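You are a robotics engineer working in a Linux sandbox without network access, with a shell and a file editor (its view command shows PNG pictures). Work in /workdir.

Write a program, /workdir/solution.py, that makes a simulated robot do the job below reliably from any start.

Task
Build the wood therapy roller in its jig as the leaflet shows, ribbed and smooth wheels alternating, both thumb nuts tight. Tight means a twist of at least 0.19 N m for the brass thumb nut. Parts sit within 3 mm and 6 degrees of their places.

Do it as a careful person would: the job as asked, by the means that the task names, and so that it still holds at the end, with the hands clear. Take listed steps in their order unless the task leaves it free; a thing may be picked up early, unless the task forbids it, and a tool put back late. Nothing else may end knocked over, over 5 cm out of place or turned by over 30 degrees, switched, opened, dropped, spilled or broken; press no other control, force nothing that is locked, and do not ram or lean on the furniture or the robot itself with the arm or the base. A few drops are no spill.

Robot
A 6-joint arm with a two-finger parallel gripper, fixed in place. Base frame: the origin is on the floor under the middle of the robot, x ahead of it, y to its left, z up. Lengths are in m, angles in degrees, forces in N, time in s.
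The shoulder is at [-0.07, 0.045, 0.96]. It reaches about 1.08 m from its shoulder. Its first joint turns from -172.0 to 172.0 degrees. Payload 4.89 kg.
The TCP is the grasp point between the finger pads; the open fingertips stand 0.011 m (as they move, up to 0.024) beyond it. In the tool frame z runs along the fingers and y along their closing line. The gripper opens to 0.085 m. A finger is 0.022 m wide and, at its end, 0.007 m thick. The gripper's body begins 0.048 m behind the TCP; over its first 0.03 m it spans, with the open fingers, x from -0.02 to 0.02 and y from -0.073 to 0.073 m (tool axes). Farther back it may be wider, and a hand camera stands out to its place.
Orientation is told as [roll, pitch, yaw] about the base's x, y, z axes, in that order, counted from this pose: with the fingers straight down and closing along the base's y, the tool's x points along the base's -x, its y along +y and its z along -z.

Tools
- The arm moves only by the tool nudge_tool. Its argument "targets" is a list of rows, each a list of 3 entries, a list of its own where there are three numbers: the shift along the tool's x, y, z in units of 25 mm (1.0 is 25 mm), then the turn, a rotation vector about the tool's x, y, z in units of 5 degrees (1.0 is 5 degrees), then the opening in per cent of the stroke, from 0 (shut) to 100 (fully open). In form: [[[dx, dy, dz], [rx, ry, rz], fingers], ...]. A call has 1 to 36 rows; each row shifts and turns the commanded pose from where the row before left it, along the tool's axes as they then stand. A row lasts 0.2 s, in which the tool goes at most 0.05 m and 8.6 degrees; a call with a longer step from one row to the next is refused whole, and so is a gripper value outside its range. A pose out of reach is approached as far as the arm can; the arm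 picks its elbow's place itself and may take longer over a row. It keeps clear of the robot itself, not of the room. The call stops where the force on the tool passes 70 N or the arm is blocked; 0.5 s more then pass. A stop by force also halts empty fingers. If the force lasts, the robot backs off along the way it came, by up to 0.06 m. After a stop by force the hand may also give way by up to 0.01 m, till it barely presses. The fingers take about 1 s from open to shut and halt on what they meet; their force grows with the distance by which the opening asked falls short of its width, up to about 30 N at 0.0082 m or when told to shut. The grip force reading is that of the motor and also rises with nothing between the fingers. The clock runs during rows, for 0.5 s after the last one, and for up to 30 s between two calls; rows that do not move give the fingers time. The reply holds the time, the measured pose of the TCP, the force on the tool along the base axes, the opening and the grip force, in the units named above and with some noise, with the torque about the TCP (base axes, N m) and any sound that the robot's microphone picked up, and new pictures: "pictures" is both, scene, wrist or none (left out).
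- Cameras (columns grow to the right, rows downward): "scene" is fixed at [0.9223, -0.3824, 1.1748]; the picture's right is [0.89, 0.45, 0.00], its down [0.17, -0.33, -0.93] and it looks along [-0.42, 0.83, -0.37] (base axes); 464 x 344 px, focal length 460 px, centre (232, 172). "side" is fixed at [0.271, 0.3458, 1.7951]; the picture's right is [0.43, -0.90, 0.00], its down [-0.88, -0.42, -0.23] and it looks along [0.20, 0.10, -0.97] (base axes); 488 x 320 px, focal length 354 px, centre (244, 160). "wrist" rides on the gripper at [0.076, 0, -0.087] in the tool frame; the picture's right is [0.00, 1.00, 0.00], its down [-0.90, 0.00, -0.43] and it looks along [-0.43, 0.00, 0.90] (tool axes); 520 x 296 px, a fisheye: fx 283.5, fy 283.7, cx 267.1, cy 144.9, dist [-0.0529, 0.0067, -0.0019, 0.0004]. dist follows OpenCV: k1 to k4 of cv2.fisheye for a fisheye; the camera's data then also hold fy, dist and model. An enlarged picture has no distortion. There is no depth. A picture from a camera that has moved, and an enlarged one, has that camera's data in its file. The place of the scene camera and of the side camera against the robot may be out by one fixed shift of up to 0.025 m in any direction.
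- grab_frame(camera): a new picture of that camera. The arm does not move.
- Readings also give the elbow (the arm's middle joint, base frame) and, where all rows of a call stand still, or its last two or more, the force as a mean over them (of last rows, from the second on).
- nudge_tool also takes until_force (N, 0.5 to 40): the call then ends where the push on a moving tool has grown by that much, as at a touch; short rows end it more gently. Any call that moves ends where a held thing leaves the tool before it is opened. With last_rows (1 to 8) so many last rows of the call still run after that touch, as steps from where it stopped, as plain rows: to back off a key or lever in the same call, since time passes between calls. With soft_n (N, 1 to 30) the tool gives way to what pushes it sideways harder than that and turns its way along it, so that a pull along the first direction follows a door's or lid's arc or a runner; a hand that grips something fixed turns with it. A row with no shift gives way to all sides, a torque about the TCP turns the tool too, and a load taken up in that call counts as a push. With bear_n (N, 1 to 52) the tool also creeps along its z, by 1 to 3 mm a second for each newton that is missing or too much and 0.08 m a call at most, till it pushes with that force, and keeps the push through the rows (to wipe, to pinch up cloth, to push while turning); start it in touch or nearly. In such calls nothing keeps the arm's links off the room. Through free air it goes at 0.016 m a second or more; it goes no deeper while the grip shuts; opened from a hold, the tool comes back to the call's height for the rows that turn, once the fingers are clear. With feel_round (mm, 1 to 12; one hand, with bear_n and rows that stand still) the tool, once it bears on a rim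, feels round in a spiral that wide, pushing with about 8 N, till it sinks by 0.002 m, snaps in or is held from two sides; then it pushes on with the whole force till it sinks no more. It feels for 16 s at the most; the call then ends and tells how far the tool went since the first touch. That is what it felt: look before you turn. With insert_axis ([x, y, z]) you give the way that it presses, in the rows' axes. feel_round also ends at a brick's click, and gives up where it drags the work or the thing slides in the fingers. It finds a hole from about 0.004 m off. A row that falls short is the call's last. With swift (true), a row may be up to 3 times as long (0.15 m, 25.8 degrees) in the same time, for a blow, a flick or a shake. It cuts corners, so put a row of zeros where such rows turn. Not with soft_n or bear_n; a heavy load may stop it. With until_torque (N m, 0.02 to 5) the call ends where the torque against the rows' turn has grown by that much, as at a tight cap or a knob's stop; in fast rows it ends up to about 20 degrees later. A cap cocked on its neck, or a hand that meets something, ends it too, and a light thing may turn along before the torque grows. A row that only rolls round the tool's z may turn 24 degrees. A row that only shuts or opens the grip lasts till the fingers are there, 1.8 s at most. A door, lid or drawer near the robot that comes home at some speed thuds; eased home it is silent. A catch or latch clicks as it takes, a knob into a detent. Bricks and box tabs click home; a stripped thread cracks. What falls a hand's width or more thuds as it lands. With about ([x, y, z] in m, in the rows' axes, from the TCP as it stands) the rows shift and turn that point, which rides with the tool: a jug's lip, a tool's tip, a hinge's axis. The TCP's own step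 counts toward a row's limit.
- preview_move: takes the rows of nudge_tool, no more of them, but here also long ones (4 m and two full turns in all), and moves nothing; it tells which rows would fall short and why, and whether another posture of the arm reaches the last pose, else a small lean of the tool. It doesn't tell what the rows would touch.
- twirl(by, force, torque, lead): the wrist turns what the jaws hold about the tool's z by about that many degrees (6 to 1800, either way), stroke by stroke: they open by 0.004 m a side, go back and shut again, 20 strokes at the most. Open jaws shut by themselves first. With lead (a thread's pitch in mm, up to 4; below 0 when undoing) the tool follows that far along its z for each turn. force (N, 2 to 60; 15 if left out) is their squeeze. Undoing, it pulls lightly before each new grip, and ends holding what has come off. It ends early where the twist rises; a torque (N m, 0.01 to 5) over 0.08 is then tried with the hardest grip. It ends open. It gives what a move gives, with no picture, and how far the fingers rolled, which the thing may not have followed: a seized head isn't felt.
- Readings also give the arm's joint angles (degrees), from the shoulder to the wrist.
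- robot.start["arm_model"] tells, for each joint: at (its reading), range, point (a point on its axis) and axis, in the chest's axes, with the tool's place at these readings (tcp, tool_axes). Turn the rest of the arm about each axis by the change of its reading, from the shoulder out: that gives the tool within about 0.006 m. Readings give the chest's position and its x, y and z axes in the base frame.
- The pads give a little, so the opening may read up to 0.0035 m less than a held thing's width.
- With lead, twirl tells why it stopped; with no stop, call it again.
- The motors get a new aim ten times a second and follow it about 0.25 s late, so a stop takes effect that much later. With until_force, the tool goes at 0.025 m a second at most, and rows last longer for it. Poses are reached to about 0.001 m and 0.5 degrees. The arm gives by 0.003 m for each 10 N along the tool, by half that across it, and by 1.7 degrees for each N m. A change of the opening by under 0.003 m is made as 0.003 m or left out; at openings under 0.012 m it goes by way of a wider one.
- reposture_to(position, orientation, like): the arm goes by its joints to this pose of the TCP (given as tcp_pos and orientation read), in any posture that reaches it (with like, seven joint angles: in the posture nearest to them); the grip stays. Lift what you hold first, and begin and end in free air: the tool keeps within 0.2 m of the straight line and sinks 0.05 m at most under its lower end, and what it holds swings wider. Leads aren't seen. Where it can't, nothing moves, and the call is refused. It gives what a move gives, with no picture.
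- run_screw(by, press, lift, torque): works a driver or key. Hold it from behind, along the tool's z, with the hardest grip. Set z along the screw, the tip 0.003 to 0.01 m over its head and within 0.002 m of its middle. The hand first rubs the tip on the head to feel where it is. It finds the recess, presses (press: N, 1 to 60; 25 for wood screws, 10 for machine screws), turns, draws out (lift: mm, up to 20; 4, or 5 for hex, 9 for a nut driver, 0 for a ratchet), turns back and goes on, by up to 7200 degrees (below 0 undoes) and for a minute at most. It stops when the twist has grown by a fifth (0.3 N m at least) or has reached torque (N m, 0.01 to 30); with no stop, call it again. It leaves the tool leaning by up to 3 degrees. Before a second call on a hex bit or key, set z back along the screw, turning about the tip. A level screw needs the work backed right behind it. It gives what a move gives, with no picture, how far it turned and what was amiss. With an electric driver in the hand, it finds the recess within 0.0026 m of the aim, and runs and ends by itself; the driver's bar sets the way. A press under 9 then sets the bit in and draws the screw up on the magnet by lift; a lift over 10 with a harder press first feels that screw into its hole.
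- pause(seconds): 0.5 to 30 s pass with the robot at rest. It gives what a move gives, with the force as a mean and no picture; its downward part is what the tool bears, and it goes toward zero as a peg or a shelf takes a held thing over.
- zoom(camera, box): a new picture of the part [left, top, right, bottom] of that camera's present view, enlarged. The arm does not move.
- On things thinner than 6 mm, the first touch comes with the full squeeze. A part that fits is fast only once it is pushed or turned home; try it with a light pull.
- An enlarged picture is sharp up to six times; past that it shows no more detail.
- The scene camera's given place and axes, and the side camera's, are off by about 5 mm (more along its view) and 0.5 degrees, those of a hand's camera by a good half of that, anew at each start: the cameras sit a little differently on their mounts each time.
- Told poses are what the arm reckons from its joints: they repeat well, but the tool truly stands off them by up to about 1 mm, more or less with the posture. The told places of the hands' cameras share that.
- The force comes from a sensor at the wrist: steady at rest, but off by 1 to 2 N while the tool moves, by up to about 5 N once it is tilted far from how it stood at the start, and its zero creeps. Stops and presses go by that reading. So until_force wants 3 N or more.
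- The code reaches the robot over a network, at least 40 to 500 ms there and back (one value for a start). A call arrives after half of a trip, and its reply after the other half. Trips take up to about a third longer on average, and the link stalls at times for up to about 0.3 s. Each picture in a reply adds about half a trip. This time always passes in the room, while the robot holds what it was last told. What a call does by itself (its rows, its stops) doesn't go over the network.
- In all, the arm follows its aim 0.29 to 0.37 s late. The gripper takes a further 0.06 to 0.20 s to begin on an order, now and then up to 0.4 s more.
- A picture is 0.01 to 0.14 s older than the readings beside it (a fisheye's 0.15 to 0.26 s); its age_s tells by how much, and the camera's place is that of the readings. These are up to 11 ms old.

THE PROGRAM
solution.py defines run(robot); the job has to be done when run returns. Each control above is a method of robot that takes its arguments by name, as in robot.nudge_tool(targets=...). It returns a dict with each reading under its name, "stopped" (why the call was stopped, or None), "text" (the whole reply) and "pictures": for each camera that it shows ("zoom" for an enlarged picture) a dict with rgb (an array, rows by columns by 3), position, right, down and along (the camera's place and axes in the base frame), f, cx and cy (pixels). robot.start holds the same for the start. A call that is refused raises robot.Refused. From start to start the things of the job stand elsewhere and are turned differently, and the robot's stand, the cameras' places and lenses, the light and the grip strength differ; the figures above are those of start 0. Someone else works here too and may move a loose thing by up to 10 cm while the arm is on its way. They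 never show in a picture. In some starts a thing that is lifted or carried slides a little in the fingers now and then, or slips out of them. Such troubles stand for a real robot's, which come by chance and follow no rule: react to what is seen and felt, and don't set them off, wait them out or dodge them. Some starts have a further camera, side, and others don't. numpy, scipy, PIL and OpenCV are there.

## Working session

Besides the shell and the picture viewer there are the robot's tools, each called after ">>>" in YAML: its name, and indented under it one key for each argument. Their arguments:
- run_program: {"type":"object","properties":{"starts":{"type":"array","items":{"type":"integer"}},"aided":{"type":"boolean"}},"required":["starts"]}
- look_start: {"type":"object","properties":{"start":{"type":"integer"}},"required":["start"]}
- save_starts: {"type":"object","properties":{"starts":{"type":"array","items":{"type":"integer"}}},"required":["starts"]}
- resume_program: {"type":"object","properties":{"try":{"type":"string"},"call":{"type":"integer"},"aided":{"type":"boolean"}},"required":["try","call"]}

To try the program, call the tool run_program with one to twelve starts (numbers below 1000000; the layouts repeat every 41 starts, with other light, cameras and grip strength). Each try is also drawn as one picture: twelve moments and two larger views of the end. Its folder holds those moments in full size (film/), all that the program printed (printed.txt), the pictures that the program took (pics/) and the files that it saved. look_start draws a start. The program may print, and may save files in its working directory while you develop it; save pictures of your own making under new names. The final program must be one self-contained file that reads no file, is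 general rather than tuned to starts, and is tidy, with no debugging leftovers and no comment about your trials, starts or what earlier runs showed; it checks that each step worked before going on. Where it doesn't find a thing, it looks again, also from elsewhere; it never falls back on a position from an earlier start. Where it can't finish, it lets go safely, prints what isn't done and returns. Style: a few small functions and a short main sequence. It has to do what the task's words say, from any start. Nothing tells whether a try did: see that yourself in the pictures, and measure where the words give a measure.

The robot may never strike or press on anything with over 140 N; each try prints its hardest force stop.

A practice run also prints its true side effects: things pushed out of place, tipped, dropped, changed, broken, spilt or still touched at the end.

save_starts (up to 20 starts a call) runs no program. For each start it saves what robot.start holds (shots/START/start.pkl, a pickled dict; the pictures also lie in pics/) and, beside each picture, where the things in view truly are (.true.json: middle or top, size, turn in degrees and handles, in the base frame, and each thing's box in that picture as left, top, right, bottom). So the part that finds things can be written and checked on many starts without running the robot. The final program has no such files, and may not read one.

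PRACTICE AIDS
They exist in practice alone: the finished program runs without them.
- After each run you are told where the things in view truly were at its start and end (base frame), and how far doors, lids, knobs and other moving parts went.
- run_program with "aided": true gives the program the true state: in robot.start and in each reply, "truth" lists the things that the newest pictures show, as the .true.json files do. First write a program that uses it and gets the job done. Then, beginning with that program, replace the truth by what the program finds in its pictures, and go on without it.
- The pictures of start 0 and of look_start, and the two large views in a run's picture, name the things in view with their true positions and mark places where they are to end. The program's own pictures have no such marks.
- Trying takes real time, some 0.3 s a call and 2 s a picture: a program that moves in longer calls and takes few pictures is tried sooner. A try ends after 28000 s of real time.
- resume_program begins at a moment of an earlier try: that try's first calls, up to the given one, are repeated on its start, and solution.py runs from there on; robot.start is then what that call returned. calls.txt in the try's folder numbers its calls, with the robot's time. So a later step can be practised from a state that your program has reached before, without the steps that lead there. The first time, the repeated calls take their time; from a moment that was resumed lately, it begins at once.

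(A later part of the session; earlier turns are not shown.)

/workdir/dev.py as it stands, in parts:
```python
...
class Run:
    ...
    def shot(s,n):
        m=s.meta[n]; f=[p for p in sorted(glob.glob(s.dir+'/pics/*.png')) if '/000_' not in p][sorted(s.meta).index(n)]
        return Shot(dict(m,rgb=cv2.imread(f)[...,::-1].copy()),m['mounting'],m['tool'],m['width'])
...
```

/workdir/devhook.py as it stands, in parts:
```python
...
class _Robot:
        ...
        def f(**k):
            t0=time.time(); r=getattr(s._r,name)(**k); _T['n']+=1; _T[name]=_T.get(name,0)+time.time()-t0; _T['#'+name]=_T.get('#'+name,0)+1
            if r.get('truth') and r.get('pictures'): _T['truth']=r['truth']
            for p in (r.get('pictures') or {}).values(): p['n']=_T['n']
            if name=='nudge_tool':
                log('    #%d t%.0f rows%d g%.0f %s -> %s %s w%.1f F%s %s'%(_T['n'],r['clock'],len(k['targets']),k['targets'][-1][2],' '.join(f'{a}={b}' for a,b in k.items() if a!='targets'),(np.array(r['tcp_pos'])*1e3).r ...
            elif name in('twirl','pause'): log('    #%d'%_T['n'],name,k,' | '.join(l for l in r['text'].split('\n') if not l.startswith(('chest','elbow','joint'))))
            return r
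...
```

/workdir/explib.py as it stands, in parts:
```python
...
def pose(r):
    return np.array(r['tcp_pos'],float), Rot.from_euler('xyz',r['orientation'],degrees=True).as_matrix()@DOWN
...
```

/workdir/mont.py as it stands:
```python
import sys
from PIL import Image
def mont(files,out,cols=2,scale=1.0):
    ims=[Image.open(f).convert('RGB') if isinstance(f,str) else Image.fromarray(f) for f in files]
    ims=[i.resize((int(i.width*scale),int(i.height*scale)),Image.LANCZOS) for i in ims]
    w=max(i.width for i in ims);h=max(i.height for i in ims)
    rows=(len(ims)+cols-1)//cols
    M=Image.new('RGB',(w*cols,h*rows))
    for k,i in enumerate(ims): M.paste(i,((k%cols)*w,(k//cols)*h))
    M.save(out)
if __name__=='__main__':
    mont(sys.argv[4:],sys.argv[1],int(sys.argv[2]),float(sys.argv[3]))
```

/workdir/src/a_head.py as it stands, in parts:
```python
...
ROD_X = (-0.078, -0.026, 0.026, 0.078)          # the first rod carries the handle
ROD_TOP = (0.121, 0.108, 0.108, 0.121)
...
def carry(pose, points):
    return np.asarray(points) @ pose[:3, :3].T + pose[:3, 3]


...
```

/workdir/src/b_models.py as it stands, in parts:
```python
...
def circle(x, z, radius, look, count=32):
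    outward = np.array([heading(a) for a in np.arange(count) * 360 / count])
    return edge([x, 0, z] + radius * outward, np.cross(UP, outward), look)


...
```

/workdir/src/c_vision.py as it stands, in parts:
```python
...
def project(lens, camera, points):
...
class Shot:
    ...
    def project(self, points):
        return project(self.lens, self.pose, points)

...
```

>>> run_program:
  starts: [2,5]
  aided: true

```text
start 2: the program ran to its end; ended at 399 s after 98 calls; force stops 0; side effects: none; picture: runs/009_start2/film.png
truly, at the start (base frame, m): roller jig middle [0.636, 0.417, 0.751], turned -53.0 degrees; roller frame middle [0.803, 0.234, 0.805], turned 43.0 degrees; side bar middle [0.847, 0.186, 0.751], turned 43.0 degrees; ribbed pale wheel middle [0.394, 0.584, 0.754], turned -43.0 degrees; smooth dark wheel middle [0.278, 0.584, 0.754], turned 166.0 degrees; ribbed pale wheel middle [0.442, 0.742, 0.754], turned -43.0 degrees; smooth dark wheel middle [0.525, 0.609, 0.754], turned 36.0 degrees; ribbed pale wheel middle [0.398, 0.479, 0.754], turned -43.0 degrees; smooth dark wheel middle [0.502, 0.701, 0.754], turned -99.0 degrees; ribbed pale wheel middle [0.34, 0.513, 0.754], turned 136.0 degrees; smooth dark wheel middle [0.391, 0.688, 0.754], turned -43.0 degrees; ribbed pale wheel middle [0.573, 0.764, 0.75], turned -29.0 degrees; smooth dark wheel middle [0.34, 0.634, 0.754], turned -43.0 degrees; ribbed pale wheel middle [0.633, 0.615, 0.75], turned -147.0 degrees; smooth dark wheel middle [0.448, 0.533, 0.754], turned -43.0 degrees; brass thumb nut middle [0.855, 0.118, 0.751], turned -47.0 degrees
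truly, at the end (base frame, m): roller jig middle [0.636, 0.417, 0.751], turned -53.0 degrees; roller frame middle [0.636, 0.418, 0.816], turned 127.0 degrees; side bar middle [0.636, 0.418, 0.851], turned -53.0 degrees; ribbed pale wheel middle [0.394, 0.584, 0.754], turned -43.0 degrees; smooth dark wheel middle [0.278, 0.584, 0.754], turned 166.0 degrees; ribbed pale wheel middle [0.442, 0.742, 0.754], turned -43.0 degrees; smooth dark wheel middle [0.525, 0.609, 0.754], turned 36.0 degrees; ribbed pale wheel middle [0.398, 0.479, 0.754], turned -43.0 degrees; smooth dark wheel middle [0.502, 0.701, 0.754], turned -99.0 degrees; ribbed pale wheel middle [0.34, 0.513, 0.754], turned 136.0 degrees; smooth dark wheel middle [0.391, 0.688, 0.754], turned -43.0 degrees; ribbed pale wheel middle [0.573, 0.764, 0.75], turned -29.0 degrees; smooth dark wheel middle [0.34, 0.634, 0.754], turned -43.0 degrees; ribbed pale wheel middle [0.633, 0.615, 0.75], turned -147.0 degrees; smooth dark wheel middle [0.448, 0.533, 0.754], turned -43.0 degrees; brass thumb nut middle [0.771, 0.154, 0.751], turned -53.0 degrees

start 5: the program ran to its end; ended at 387 s after 112 calls; force stops 0; side effects: none; picture: runs/009_start5/film.png
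truly, at the start (base frame, m): roller jig middle [0.603, 0.465, 0.751], turned -170.0 degrees; roller frame middle [0.809, 0.327, 0.805], turned 44.0 degrees; side bar middle [0.854, 0.28, 0.751], turned 44.0 degrees; ribbed pale wheel middle [0.405, 0.66, 0.754], turned -45.0 degrees; smooth dark wheel middle [0.301, 0.66, 0.754], turned -45.0 degrees; ribbed pale wheel middle [0.457, 0.817, 0.754], turned -45.0 degrees; smooth dark wheel middle [0.457, 0.712, 0.754], turned -45.0 degrees; ribbed pale wheel middle [0.386, 0.552, 0.754], turned -117.0 degrees; smooth dark wheel middle [0.572, 0.722, 0.754], turned -105.0 degrees; ribbed pale wheel middle [0.353, 0.607, 0.754], turned -45.0 degrees; smooth dark wheel middle [0.405, 0.764, 0.754], turned -45.0 degrees; ribbed pale wheel middle [0.51, 0.66, 0.754], turned -45.0 degrees; smooth dark wheel middle [0.353, 0.712, 0.754], turned -45.0 degrees; ribbed pale wheel middle [0.51, 0.764, 0.754], turned -45.0 degrees; smooth dark wheel middle [0.457, 0.607, 0.754], turned -45.0 degrees; brass thumb nut middle [0.864, 0.212, 0.751], turned -46.0 degrees
truly, at the end (base frame, m): roller jig middle [0.603, 0.465, 0.751], turned -170.0 degrees; roller frame middle [0.603, 0.465, 0.816], turned -170.0 degrees; side bar middle [0.603, 0.465, 0.857], turned 9.0 degrees; ribbed pale wheel middle [0.405, 0.66, 0.754], turned -45.0 degrees; smooth dark wheel middle [0.301, 0.66, 0.754], turned -45.0 degrees; ribbed pale wheel middle [0.457, 0.817, 0.754], turned -45.0 degrees; smooth dark wheel middle [0.457, 0.712, 0.754], turned -45.0 degrees; ribbed pale wheel middle [0.386, 0.552, 0.754], turned -117.0 degrees; smooth dark wheel middle [0.572, 0.722, 0.754], turned -105.0 degrees; ribbed pale wheel middle [0.353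, 0.607, 0.754], turned -45.0 degrees; smooth dark wheel middle [0.405, 0.764, 0.754], turned -45.0 degrees; ribbed pale wheel middle [0.51, 0.66, 0.754], turned -45.0 degrees; smooth dark wheel middle [0.353, 0.712, 0.754], turned -45.0 degrees; ribbed pale wheel middle [0.51, 0.764, 0.754], turned -45.0 degrees; smooth dark wheel middle [0.457, 0.607, 0.754], turned -45.0 degrees; brass thumb nut middle [0.68, 0.478, 0.872], turned -76.0 degrees
```

```bash
cd /workdir; grep -v '^    #' runs/009_start2/log.txt | cut -c1-200; sed -n '/^lay_bar/,$p' runs/009_start2/log.txt | grep '^    #' | cut -c1-600
```

```text
find_jig
survey
  fit find_jig jig_shape [2, 4, 6, 8, 10, 12, 14] [636.3 417.3 740.0 y127.1 t0.0] q0.80 step [ 0.8 -1.1 -0. ] true roller jig d=[0.3 0.3] dz=-0.0 yaw-53 tilt0 [ 0.66  1.52 -1.75] [0.   0.14 0.16]
seat_frame
   candidates [(804, 233), (804, 233), (846, 184), (873, 516), (848, 186), (872, 515), (393, 687), (546, 536), (546, 536), (392, 686)]
  fit match frame_shape [16] [802.8 233.6 743.7 y42.7 t0.0] q0.65 step [-0.2  1.2  2.4] true roller frame d=[-0.2 -0.4] dz=-0.3 yaw43 tilt0
  fit match frame_shape [18] [802.6 233.8 743.7 y42.5 t0.0] q0.64 step [0.  0.3 0.1] true roller frame d=[-0.4 -0.2] dz=-0.3 yaw43 tilt0
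  fit grasp frame_shape [16, 18] [802.6 233.7 743.9 y42.6 t0.0] q0.63 step [-0.   0.2  0.2] true roller frame d=[-0.4 -0.3] dz=-0.1 yaw43 tilt0
  fit measure_held frame_shape [22] [802.3 233.8 744.2 y42.6 t0.0] q0.77 step [-0.1  0.3  0.1] true roller frame d=[-0.7 -0.2] dz=0.2 yaw43 tilt0
  fit measure_held frame_shape [26] [636.3 417.4 783.8 y126.8 t0.0] q0.72 step [0.1 0.1 0.3] true roller frame d=[-0.7 -0.6] dz=0.8 yaw127 tilt0
   lower 0.000429995870488753
  fit measure_frame uprights_shape [32, 34] [637.9 417.3 754.5 y127.7 t0.2] q0.60 step [-0.9 -1.2 -0.5] true roller frame d=[0.9 0.3] dz=-0.5 yaw127 tilt0
lay_bar
   candidates [(846, 185), (804, 233), (858, 470), (613, 365), (579, 409)]
  fit match bar_shape [36] [847.4 185.9 743.7 y42.6 t0.0] q0.62 step [ 1.2 -0.2 -0.1] true side bar d=[ 0.4 -0.1] dz=-0.3 yaw43 tilt0
  fit match bar_shape [38] [846.9 185.7 743.7 y42.6 t0.0] q0.84 step [-0.5  0.2 -0. ] true side bar d=[-0.1 -0.3] dz=-0.3 yaw43 tilt0
  fit grasp bar_shape [36, 38] [847.0 185.7 743.7 y42.6 t0.0] q0.71 step [-0.4  0.1  0. ] true side bar d=[ 0.  -0.3] dz=-0.3 yaw43 tilt0
  fit measure_held bar_shape [42] [847.0 185.3 744.1 y42.5 t0.0] q0.82 step [-0.6  0.1  0. ] true side bar d=[-0.  -0.7] dz=0.1 yaw43 tilt0
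  fit measure_held bar_shape [46] [637.3 416.1 895.5 y-52.1 t0.0] q0.83 step [ 0.2  0.1 -0.1] true side bar d=[0.3 0.1] dz=-0.5 yaw-52 tilt0
   lower -0.00013959997996293438
  fit measure_frame uprights_shape [51] [637.4 417.4 754.6 y128.2 t0.2] q0.25 step [0.4 0.3 0.1] true roller frame d=[0.4 0.4] dz=-0.4 yaw127 tilt0
tighten_nut 0
   candidates [(855, 117), (876, 819), (921, 709), (914, 171)]
  fit match nut_shape [53] [855.4 117.5 743.0 y-0.0 t0.0] q0.82 step [ 0.   0.1 -0. ] true brass thumb nut d=[ 0.4 -0.5] dz=-1.0 yaw-47 tilt0
   clutter [2. 1. 3. 0. 3. 0. 2. 0. 2. 0. 3. 2. 0. 0. 2. 0. 1. 1. 1.]
  fit match nut_shape [55] [855.7 117.6 743.0 y-0.0 t0.0] q0.64 step [0.2 0.1 0. ] true brass thumb nut d=[ 0.7 -0.4] dz=-1.0 yaw-47 tilt0
  fit grasp nut_shape [53, 55] [855.8 117.5 741.6 y0.0 t0.0] q0.73 step [ 0.3  0.  -1.4] true brass thumb nut d=[ 0.8 -0.5] dz=-2.4 yaw-47 tilt0
!! FAILED in tighten_nut : the fingers missed the thumb nut
survey
tighten_nut 0
   candidates [(914, 171), (771, 153)]
  fit match nut_shape [71] [914.4 171.6 743.0 y-0.0 t0.0] q0.85 step [-0.   0.2  0. ] true brass thumb nut d=[143.4  17.6] dz=-1.0 yaw-53 tilt0
   clutter [2. 1. 3. 0. 3. 3. 0. 0. 3. 0. 3. 0. 3. 0. 2. 0. 1. 1. 1.]
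  fit match nut_shape [75] [914.5 171.8 743.0 y0.0 t0.0] q0.64 step [0.1 0.2 0. ] true brass thumb nut d=[143.5  17.8] dz=-1.0 yaw-53 tilt0
  fit grasp nut_shape [71, 75] [914.7 171.7 741.6 y0.0 t0.0] q0.80 step [ 0.3  0.1 -1.4] true brass thumb nut d=[143.7  17.7] dz=-2.4 yaw-53 tilt0
  fit measure_held nut_shape [79] [915.3 171.1 741.5 y-18.6 t0.0] q0.79 step [ 0.6  0.1 -0.1] true brass thumb nut d=[144.3  17.1] dz=-2.5 yaw-53 tilt0
  fit measure_held nut_shape [84] [684.7 355.3 894.6 y-51.6 t0.0] q0.85 step [ 0.1  0.  -0.1] true side bar d=[ 47.7 -61.7] dz=59.6 yaw-52 tilt5
   lower 0.0008589816173242282
{'n': 98, 'nudge_tool': 111, '#nudge_tool': 56, 'grab_frame': 7, '#grab_frame': 8, 'zoom': 22, '#zoom': 25, 'preview_move': 2, '#preview_move': 4, 'twirl': 256, '#twirl': 5} cpu 12.170236725 real 407.
    #35 t69 rows9 g100  -> [816.3 157.2 960.6] [-0.1, -0.2, 42.6] w85.3 F[0.3, -0.3, -0.1] 
    #37 t72 rows8 g56  -> [847.4 186.2 818.6] [0.0, 0.1, 42.6] w48.3 F[0.3, -0.3, -0.1] 
    #39 t75 rows6 g56 until_force=5 -> [847.2 185.9 784.1] [0.0, 0.1, 42.6] w48.3 F[-0.2, -0.1, -0.1] 
    #40 t76 rows4 g56 until_force=5 -> [847.3 185.8 769.2] [0.0, 0.1, 42.6] w48.1 F[0.3, -0.3, 0.7] 
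    #41 t78 rows1 g0  -> [847.2 185.9 769.4] [0.0, 0.1, 42.6] w34.0 F[0.6, -0.5, 0.6] 
    #43 t80 rows5 g0  -> [846.9 185.6 799.3] [0.0, 0.1, 42.6] w34.0 F[0.3, -0.4, -0.3] 
    #44 t82 rows6 g0  -> [846.6 185.9 920.6] [0.0, 0.1, 42.6] w34.0 F[0.0, -0.1, -0.8] 
    #45 t86 rows15 g0  -> [637.6 415.7 921.5] [0.1, -0.1, -52.1] w34.0 F[0.1, -0.5, -0.4] 
    #47 t88 rows4 g0 until_force=5 -> [638.3 416.7 903.3] [0.1, -0.1, -52.1] w34.0 F[0.2, -0.1, -0.2] 
    #48 t90 rows6 g0 until_force=6 -> [638.2 417.3 874.6] [-0.2, -0.7, -52.6] w34.0 F[-0.6, -0.6, 3.0] 
    #49 t92 rows1 g54  -> [637.7 416.7 872.3] [-0.4, -0.3, -52.6] w46.0 F[0.4, -0.5, -0.2] 
    #50 t93 rows4 g54  -> [638.2 417.5 920.3] [-0.4, -0.3, -52.6] w46.0 F[0.4, -0.2, -0.4] 
    #52 t98 rows12 g100  -> [879.2 120.5 918.3] [0.1, 0.1, 8.3] w85.3 F[0.0, -0.2, -0.3] 
    #54 t101 rows11 g47  -> [855.1 117.8 819.4] [-0.3, 0.2, -21.4] w39.9 F[0.2, -0.2, 0.3] 
    #56 t104 rows6 g47 until_force=5 -> [855.6 117.3 782.6] [0.2, 0.1, -21.4] w39.9 F[-0.5, 0.1, 0.1] 
    #57 t106 rows4 g47 until_force=5 -> [855.5 117.4 768. ] [0.1, -0.4, -21.9] w39.9 F[0.1, -0.4, 0.2] 
    #58 t107 rows1 g0  -> [855.5 117.4 768. ] [0.1, -0.4, -21.9] w0.0 F[0.2, -0.4, 0.1] 
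    #59 t109 rows1 g54  -> [855.5 117.6 768.3] [0.1, -0.4, -21.9] w46.0 F[0.1, -0.1, 0.2] 
    #60 t111 rows6 g54  -> [855.6 117.6 919.5] [0.1, -0.4, -21.9] w46.0 F[0.0, 0.0, -0.4] 
    #61 t114 rows10 g100  -> [ 671.6  298.  1080.6] [-0.2, 0.2, 26.2] w85.3 F[0.2, -0.4, -0.4] 
    #63 t116 rows7 g100  -> [ 485.7  332.8 1080.9] [0.4, -0.1, 37.6] w85.3 F[0.7, -0.2, -0.5] 
    #65 t119 rows9 g100  -> [ 449.7  580.2 1078.9] [-0.1, 0.1, 56.3] w85.3 F[0.2, -0.5, -0.2] 
    #67 t122 rows8 g100  -> [ 262.5  499.8 1080.6] [0.1, 0.0, 68.0] w85.3 F[0.0, -0.6, -0.3] 
    #70 t128 rows22 g100  -> [937.4 176.7 920.1] [-0.1, 0.2, 11.6] w85.3 F[0.0, -0.2, -0.3] 
    #74 t132 rows11 g47  -> [914.7 171.5 819.2] [0.2, 0.1, -18.6] w40.3 F[0.0, -0.3, -0.1] 
    #76 t135 rows6 g47 until_force=5 -> [914.5 171.7 783. ] [0.0, -0.3, -19.1] w40.3 F[-0.2, -0.4, -0.1] 
    #77 t137 rows4 g47 until_force=5 -> [915.2 171.1 767.4] [0.2, 0.2, -18.6] w40.3 F[0.3, -0.2, 0.0] 
    #78 t138 rows1 g0  -> [915.2 171.  767.9] [0.1, 0.2, -18.6] w25.2 F[0.2, -0.5, 1.1] 
    #80 t141 rows5 g0  -> [914.7 171.5 797.6] [0.2, 0.2, -18.6] w25.2 F[0.1, -0.3, -1.1] 
    #82 t143 rows6 g0  -> [914.9 171.6 919.9] [0.2, 0.2, -18.6] w25.2 F[-0.3, -0.4, -0.8] 
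    #83 t146 rows10 g0  -> [684.7 355.1 921.1] [-0.1, 0.0, -51.6] w25.2 F[0.0, -0.4, -0.8] 
    #85 t148 rows4 g0 until_force=5 -> [685.5 355.9 905.1] [0.4, 0.1, -51.5] w25.2 F[0.0, -0.1, -0.5] 
    #86 t149 rows2 g0 until_force=6 -> [685.4 356.1 900. ] [0.3, 0.2, -52.0] w25.2 F[-0.1, -0.7, 0.3] stopped in row 2: the force on the tool changed by as much as was asked; the commanded pose now lies on the row's line, as far along as the tool got
    #87 twirl {'by': 1800, 'force': 15, 'torque': 0.3, 'lead': 1.0} clock: 168.8 | tcp_pos: [0.6856, 0.3561, 0.8966] | orientation: [-0.1, -0.4, 68.0] | force: [-1.3, 0.2, 0.1] | mean force: [-1.16, 0.28, 0.12] | wrist_torque: [0.18, -0.01, 0.02] | grip_width: 0.0057 | gripper_force: 27.9 | heard: thud | fingers rolled: 60.0 | strokes: 1 | stopped: the grip shut on nothing
    #89 twirl {'by': 1800, 'force': 15, 'torque': 0.3, 'lead': 1.0} clock: 195.5 | tcp_pos: [0.6846, 0.3555, 0.8963] | orientation: [0.3, -0.4, 9.5] | force: [0.4, -0.3, -0.1] | mean force: [0.33, -0.15, -0.24] | wrist_torque: [0.05, 0.04, 0.02] | grip_width: 0.0128 | gripper_force: 0.2 | fingers rolled: 211.0 | strokes: 4 | stopped: it turns too hard, or the strokes slip, at about 0.10 N m
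    #91 twirl {'by': 1800, 'force': 15, 'torque': 0.3, 'lead': 1.0} clock: 257.2 | tcp_pos: [0.6842, 0.356, 0.8965] | orientation: [0.4, 0.6, -131.3] | force: [-0.3, -0.6, -0.5] | mean force: [-0.2, -0.68, -0.53] | wrist_torque: [0.11, -0.06, 0.0] | grip_width: 0.0128 | gripper_force: 0.1 | fingers rolled: 1040.0 | strokes: 7
    #93 twirl {'by': 1800, 'force': 15, 'torque': 0.3, 'lead': 1.0} clock: 335.7 | tcp_pos: [0.6839, 0.3541, 0.8966] | orientation: [0.9, -0.5, -69.4] | force: [-0.3, -0.4, -0.2] | mean force: [-0.26, -0.46, -0.1] | wrist_torque: [0.07, -0.04, 0.03] | grip_width: 0.0128 | gripper_force: 0.1 | fingers rolled: 1018.0 | strokes: 8
    #95 twirl {'by': 1800, 'force': 15, 'torque': 0.3, 'lead': 1.0} clock: 396.2 | tcp_pos: [0.6824, 0.3553, 0.8967] | orientation: [1.2, 0.2, -129.8] | force: [-0.4, -0.5, -0.4] | mean force: [-0.47, -0.52, -0.43] | wrist_torque: [0.08, -0.05, 0.04] | grip_width: 0.0128 | gripper_force: 0.0 | fingers rolled: 960.0 | strokes: 6
    #97 t398 rows1 g45  -> [682.4 355.3 896.7] [1.2, 0.2, -129.8] w38.0 F[-0.4, -0.5, -0.3] 
    #98 t399 rows2 g45  -> [681.7 355.5 919.9] [1.1, 0.2, -129.8] w38.0 F[0.0, -0.4, -0.7] 
```

```bash
cd /workdir && grep -v '^    #' runs/009_start5/log.txt | grep -v -e clutter -e candid | cut -c1-170; sed -n '/^lay_bar/,$p' runs/009_start5/log.txt | grep '^    #' | tail -14| cut -c1-500; python dev.py 009_start5 4 0.7 $(grep -o 'fit measure_held nut_shape \[[0-9]*' runs/009_start5/log.txt | grep -o '[0-9]*$') 102 104 106 108 110
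```

```text
find_jig
survey
  fit find_jig jig_shape [2, 4, 6, 8, 10, 12, 14] [602.4 464.6 740.0 y10.2 t0.0] q1.00 step [ 4.1 -2.1  0. ] true roller jig d=[-0.6 -0.4] dz=0.0 yaw-170 tilt0 [-2.5  -0.
seat_frame
  fit match frame_shape [16] [808.1 326.8 744.1 y44.0 t0.1] q0.70 step [-0.6  0.4  1.2] true roller frame d=[-0.9 -0.2] dz=0.1 yaw44 tilt0
  fit match frame_shape [18] [808.0 327.2 744.2 y43.9 t0.2] q0.68 step [0.2 0.3 0.1] true roller frame d=[-1.   0.2] dz=0.2 yaw44 tilt0
  fit grasp frame_shape [16, 18] [808.0 327.0 744.2 y43.9 t0.2] q0.69 step [0.1 0.2 0.2] true roller frame d=[-1.  0.] dz=0.2 yaw44 tilt0
  fit measure_held frame_shape [22] [807.9 327.4 744.4 y43.8 t1.0] q0.74 step [ 0.3 -0.1  0.1] true roller frame d=[-1.1  0.4] dz=0.4 yaw44 tilt0
  fit measure_held frame_shape [26] [602.2 465.8 781.7 y-170.1 t0.9] q0.83 step [ 0.   0.2 -1.9] true roller frame d=[-0.8 -1.2] dz=1.7 yaw-170 tilt0
   lower 0.0011477935222838909
  fit measure_frame uprights_shape [32, 34] [601.9 465.6 754.7 y-169.3 t0.2] q0.76 step [ 0.3 -1.1 -0.3] true roller frame d=[-1.1  0.6] dz=-0.3 yaw-170 tilt0
lay_bar
  fit match bar_shape [36] [853.5 280.3 744.3 y43.9 t0.0] q0.95 step [ 0.1 -0.1  0.2] true side bar d=[-0.5  0.3] dz=0.3 yaw44 tilt0
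  fit match bar_shape [38] [853.1 279.9 744.0 y43.9 t0.0] q1.00 step [-0.6 -0.1 -0.3] true side bar d=[-0.9 -0.1] dz=0.0 yaw44 tilt0
  fit grasp bar_shape [36, 38] [853.3 280.1 743.9 y43.9 t0.0] q0.91 step [-0.3 -0.  -0.4] true side bar d=[-0.7  0.1] dz=-0.1 yaw44 tilt0
  fit measure_held bar_shape [42] [852.6 280.1 744.3 y43.9 t0.0] q1.00 step [-0.5  0.5  0.2] true side bar d=[-1.4  0.1] dz=0.3 yaw44 tilt0
!! FAILED in lay_bar : it slipped out of the fingers
survey
lay_bar
  fit match bar_shape [55] [852.3 281.1 744.2 y44.0 t0.0] q0.95 step [-0.4  0.4  1.3] true side bar d=[-0.7  0.1] dz=0.2 yaw44 tilt0
  fit match bar_shape [57] [851.9 280.6 744.0 y44.0 t0.0] q1.00 step [-0.6 -0.1 -0.2] true side bar d=[-1.1 -0.4] dz=-0.0 yaw44 tilt0
  fit grasp bar_shape [55, 57] [852.3 281.0 743.7 y44.0 t0.0] q0.87 step [-0.1 -0.  -0.6] true side bar d=[-0.7  0. ] dz=-0.3 yaw44 tilt0
  fit measure_held bar_shape [61] [851.4 281.2 744.3 y43.8 t0.9] q1.00 step [-0.5  0.5  0.3] true side bar d=[-0.6  0.2] dz=0.3 yaw44 tilt0
!! FAILED in lay_bar : it slipped out of the fingers
survey
lay_bar
  fit match bar_shape [74] [851.3 281.9 744.5 y44.0 t0.0] q0.95 step [ 0.1 -0.2  0. ] true side bar d=[-0.7 -0.1] dz=0.5 yaw44 tilt0
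  fit match bar_shape [76] [850.9 281.6 744.3 y44.0 t0.0] q1.00 step [-0.5  0.1 -0.2] true side bar d=[-1.1 -0.4] dz=0.3 yaw44 tilt0
  fit grasp bar_shape [74, 76] [851.1 281.8 744.2 y44.0 t0.0] q0.94 step [-0.2  0.  -0.3] true side bar d=[-0.9 -0.2] dz=0.2 yaw44 tilt0
  fit measure_held bar_shape [80] [850.6 281.8 744.3 y44.0 t0.7] q1.00 step [-0.4  0.4 -0.2] true side bar d=[-1.4 -0.2] dz=0.3 yaw44 tilt0
  fit measure_held bar_shape [84] [602.3 466.5 894.7 y10.6 t0.8] q0.96 step [ 0.2  0.1 -0.2] true side bar d=[-0.7  0.5] dz=-0.3 yaw11 tilt0
   lower -0.0013333765098720862
  fit measure_frame uprights_shape [89] [601.9 465.4 754.7 y-169.9 t0.2] q0.31 step [ 0.   0.3 -0. ] true roller frame d=[-1.1  0.4] dz=-0.3 yaw-170 tilt0
tighten_nut 0
  fit match nut_shape [92] [863.8 212.0 743.0 y-0.0 t0.0] q0.70 step [0.6 0.  0. ] true brass thumb nut d=[-0.2  0. ] dz=-1.0 yaw-46 tilt0
  fit match nut_shape [94] [863.7 212.1 743.0 y0.0 t0.0] q0.76 step [ 0.3  0.  -0. ] true brass thumb nut d=[-0.3  0.1] dz=-1.0 yaw-46 tilt0
  fit grasp nut_shape [92, 94] [863.9 212.0 742.5 y-0.0 t0.0] q0.73 step [ 0.1  0.  -0.5] true brass thumb nut d=[-0.1  0. ] dz=-1.5 yaw-46 tilt0
  fit measure_held nut_shape [98] [864.2 211.8 742.7 y-15.2 t0.8] q0.82 step [ 0.5  0.5 -0.1] true brass thumb nut d=[ 0.2 -0.2] dz=-1.3 yaw-52 tilt0
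  fit measure_held nut_shape [102] [679.5 478.9 894.6 y9.8 t0.8] q0.81 step [ 0.2  0.  -0.2] true brass thumb nut d=[ 0.5 -0.1] dz=-1.4 yaw-27 tilt0
   lower -0.0027588290430226037
{'n': 112, 'nudge_tool': 157, '#nudge_tool': 69, 'grab_frame': 10, '#grab_frame': 12, 'zoom': 26, '#zoom': 27, 'preview_move': 1, '#preview_move': 1, 'twirl': 230, '#twir
    #93 t194 rows11 g47  -> [864.4 211.6 818.9] [0.0, -0.1, -15.2] w40.0 F[0.2, -0.5, 0.3] 
    #95 t197 rows6 g47 until_force=5 -> [864.1 211.8 783.7] [0.0, -0.1, -15.2] w40.0 F[0.5, 0.1, 0.3] 
    #96 t199 rows4 g47 until_force=5 -> [863.2 211.7 768.9] [0.0, -0.1, -15.2] w40.0 F[-0.5, 0.1, -0.2] 
    #97 t201 rows1 g0  -> [863.2 211.7 768.9] [0.0, -0.1, -15.2] w24.8 F[-0.4, 0.0, -0.4] 
    #99 t204 rows5 g0  -> [863.4 211.7 798.9] [0.0, -0.1, -15.2] w24.8 F[-0.3, 0.2, -1.0] 
    #100 t206 rows6 g0  -> [863.6 212.  920.6] [0.0, -0.1, -15.2] w24.8 F[0.0, -0.2, -0.9] 
    #101 t209 rows11 g0  -> [678.2 478.6 921.1] [0.1, 0.4, 9.9] w24.8 F[-0.2, -0.4, -1.3] 
    #103 t212 rows4 g0 until_force=5 -> [678.1 478.  905.2] [0.4, -0.2, 10.3] w24.8 F[-0.4, -0.2, -0.2] 
    #104 t213 rows2 g0 until_force=6 -> [678.4 477.9 896.4] [-0.1, -0.1, 9.9] w24.8 F[-0.2, 0.0, -0.1] 
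    #105 twirl {'by': 1800, 'force': 15, 'torque': 0.3, 'lead': 1.0} clock: 279.6 | tcp_pos: [0.6795, 0.4778, 0.8928] | orientation: [-0.6, -0.7, -119.7] | force: [0.4, 0.2, -0.1] | mean force: [0.48, 0.23, -0.16] | wrist_torque: [-0.03, 0.07, 0.0] | grip_width: 0.038 | gripper_force: 0.1 | fingers rolled: 1030.0 | strokes: 7
    #107 twirl {'by': 1800, 'force': 15, 'torque': 0.3, 'lead': 1.0} clock: 343.9 | tcp_pos: [0.6801, 0.4775, 0.8908] | orientation: [-0.8, -0.7, -119.6] | force: [0.1, -0.1, 0.0] | mean force: [0.13, -0.13, -0.06] | wrist_torque: [0.02, 0.04, 0.0] | grip_width: 0.038 | gripper_force: 0.2 | fingers rolled: 900.0 | strokes: 6
    #109 twirl {'by': 1800, 'force': 15, 'torque': 0.3, 'lead': 1.0} clock: 383.7 | tcp_pos: [0.6803, 0.4773, 0.8909] | orientation: [-0.1, 1.2, -5.7] | force: [0.0, 0.2, 0.0] | mean force: [-0.18, 0.05, 0.16] | wrist_torque: [-0.01, 0.02, 0.0] | grip_width: 0.0383 | gripper_force: 0.1 | fingers rolled: 297.0 | strokes: 4 | stopped: the twist at the wrist rose to the torque asked for
    #111 t386 rows1 g45  -> [680.3 477.3 890.9] [-0.1, 1.2, -5.7] w38.3 F[0.0, 0.1, 0.2] 
    #112 t387 rows2 g45  -> [681.  477.2 919.9] [-0.1, 1.2, -5.7] w38.3 F[0.0, 0.0, 0.1] Traceback (most recent call last):
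  File "/workdir/dev.py", line 26, in <module>
    ims.append(draw(R.shot(n),globals()[F[-1]['shape']],F[-1]['pose']) if F else draw(R.shot(n)))
                                                                                      ~~~~~~^^^
  File "/workdir/dev.py", line 12, in shot
    m=s.meta[n]; f=[p for p in sorted(glob.glob(s.dir+'/pics/*.png')) if '/000_' not in p][sorted(s.meta).index(n)]
      ~~~~~~^^^
KeyError: 104
```

View /workdir/tmp/a.png

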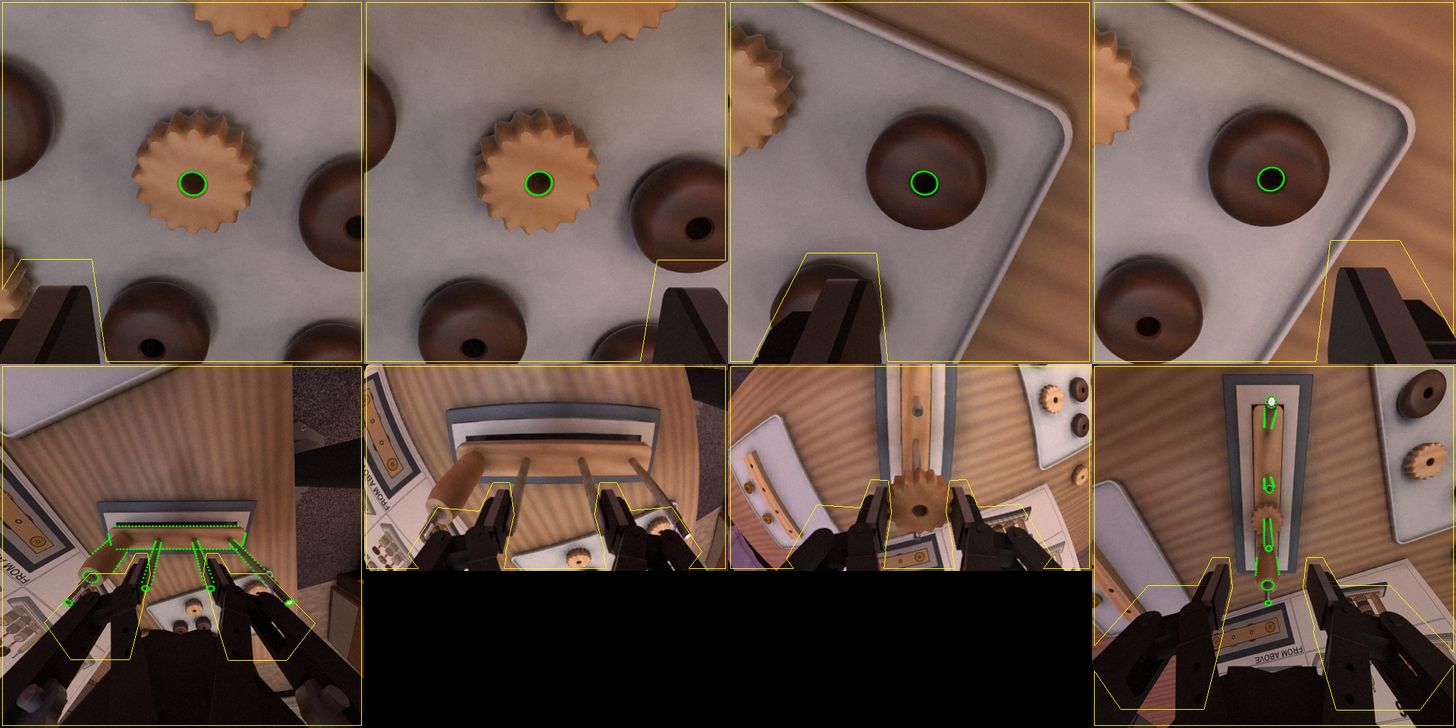

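```bash
cd /workdir && grep -B3 'FAILED' runs/009_start5/log.txt | grep '#' | cut -c1-300; python dev.py 009_start5 4 0.7 92 94 102 106 108 110 84 89; python - <<'E'
from mont import mont
mont(['/workdir/tmp/a.png'],'/workdir/tmp/b.png',1,1)
E
```

```text
    #41 t89 rows1 g0  -> [853.1 280.3 769.4] [-0.1, 0.4, 44.0] w34.0 F[-0.1, 0.0, 0.5] 
    #43 t92 rows5 g0  -> [852.9 280.4 799.5] [-0.1, 0.4, 44.0] w0.0 F[-0.1, 0.3, -0.2] stopped in row 5: the held thing left the tool; the commanded pose is now the measured one
    #60 t128 rows1 g0  -> [852.5 281.8 769. ] [0.2, -0.3, 43.8] w34.0 F[-0.7, -0.5, 0.3] 
    #62 t131 rows5 g0  -> [852.4 281.7 799. ] [0.3, -0.3, 43.8] w0.0 F[-0.5, 0.6, 0.1] stopped in row 5: the held thing left the tool; the commanded pose is now the measured one
```

View /workdir/tmp/b.png

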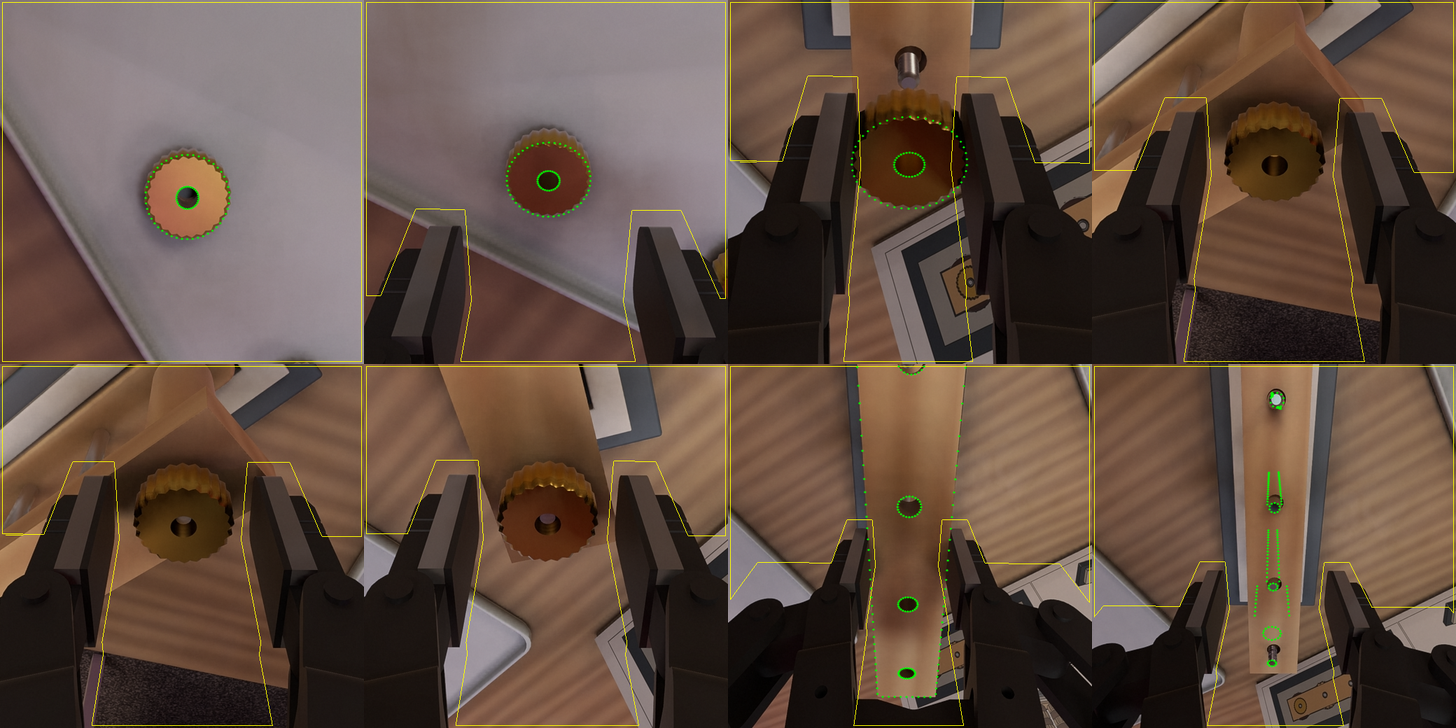

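```bash
cd /workdir && cat > t7.py <<'E'
from dev import *
def crop(shot,shape,pose,point,half=0.012,N=300):
    c=shot.project(carry(pose,point)); h=half*shot.lens['f']/norm(carry(pose,point)-shot.pose[:3,3]); k=N/2/h
    M=np.array([[k,0,N/2-k*c[0]],[0,k,N/2-k*c[1]]]); im=cv2.warpAffine(shot.lens['rgb'],M,(N,N),flags=cv2.INTER_CUBIC)
    if shape:
      r=shape(carry(inv(pose),shot.pose[:3,3]))
      for q in shot.project(carry(pose,r[:,:3])):
        q=M@[*q,1]; cv2.circle(im,(int(q[0]*16),int(q[1]*16)),20,(0,255,0),-1,cv2.LINE_AA,4)
    return im
if __name__=='__main__':
  ims=[]
  for run,n in (('009_start2',32),('009_start5',34),('008_start4',73),('009_start5',89)):
    R=Run(run); f=[f for f in R.fits if n in f['n']][-1]; s=R.shot(n)
    for x,z in zip(ROD_X,ROD_TOP): ims.append(crop(s,uprights_shape,f['pose'],[x,0,z-0.003]))
    if len(ims)%5: 
        R=Run('009_start5'); n=(92,94,98,102)[len(ims)//5]; f=[f for f in R.fits if n in f['n']][-1]
        ims.append(crop(R.shot(n),nut_shape,f['pose'],[0,0,0.012],0.018))
  mont(ims,'tmp/a.png',5)
E
python t7.py
```

```text
(no output)
```

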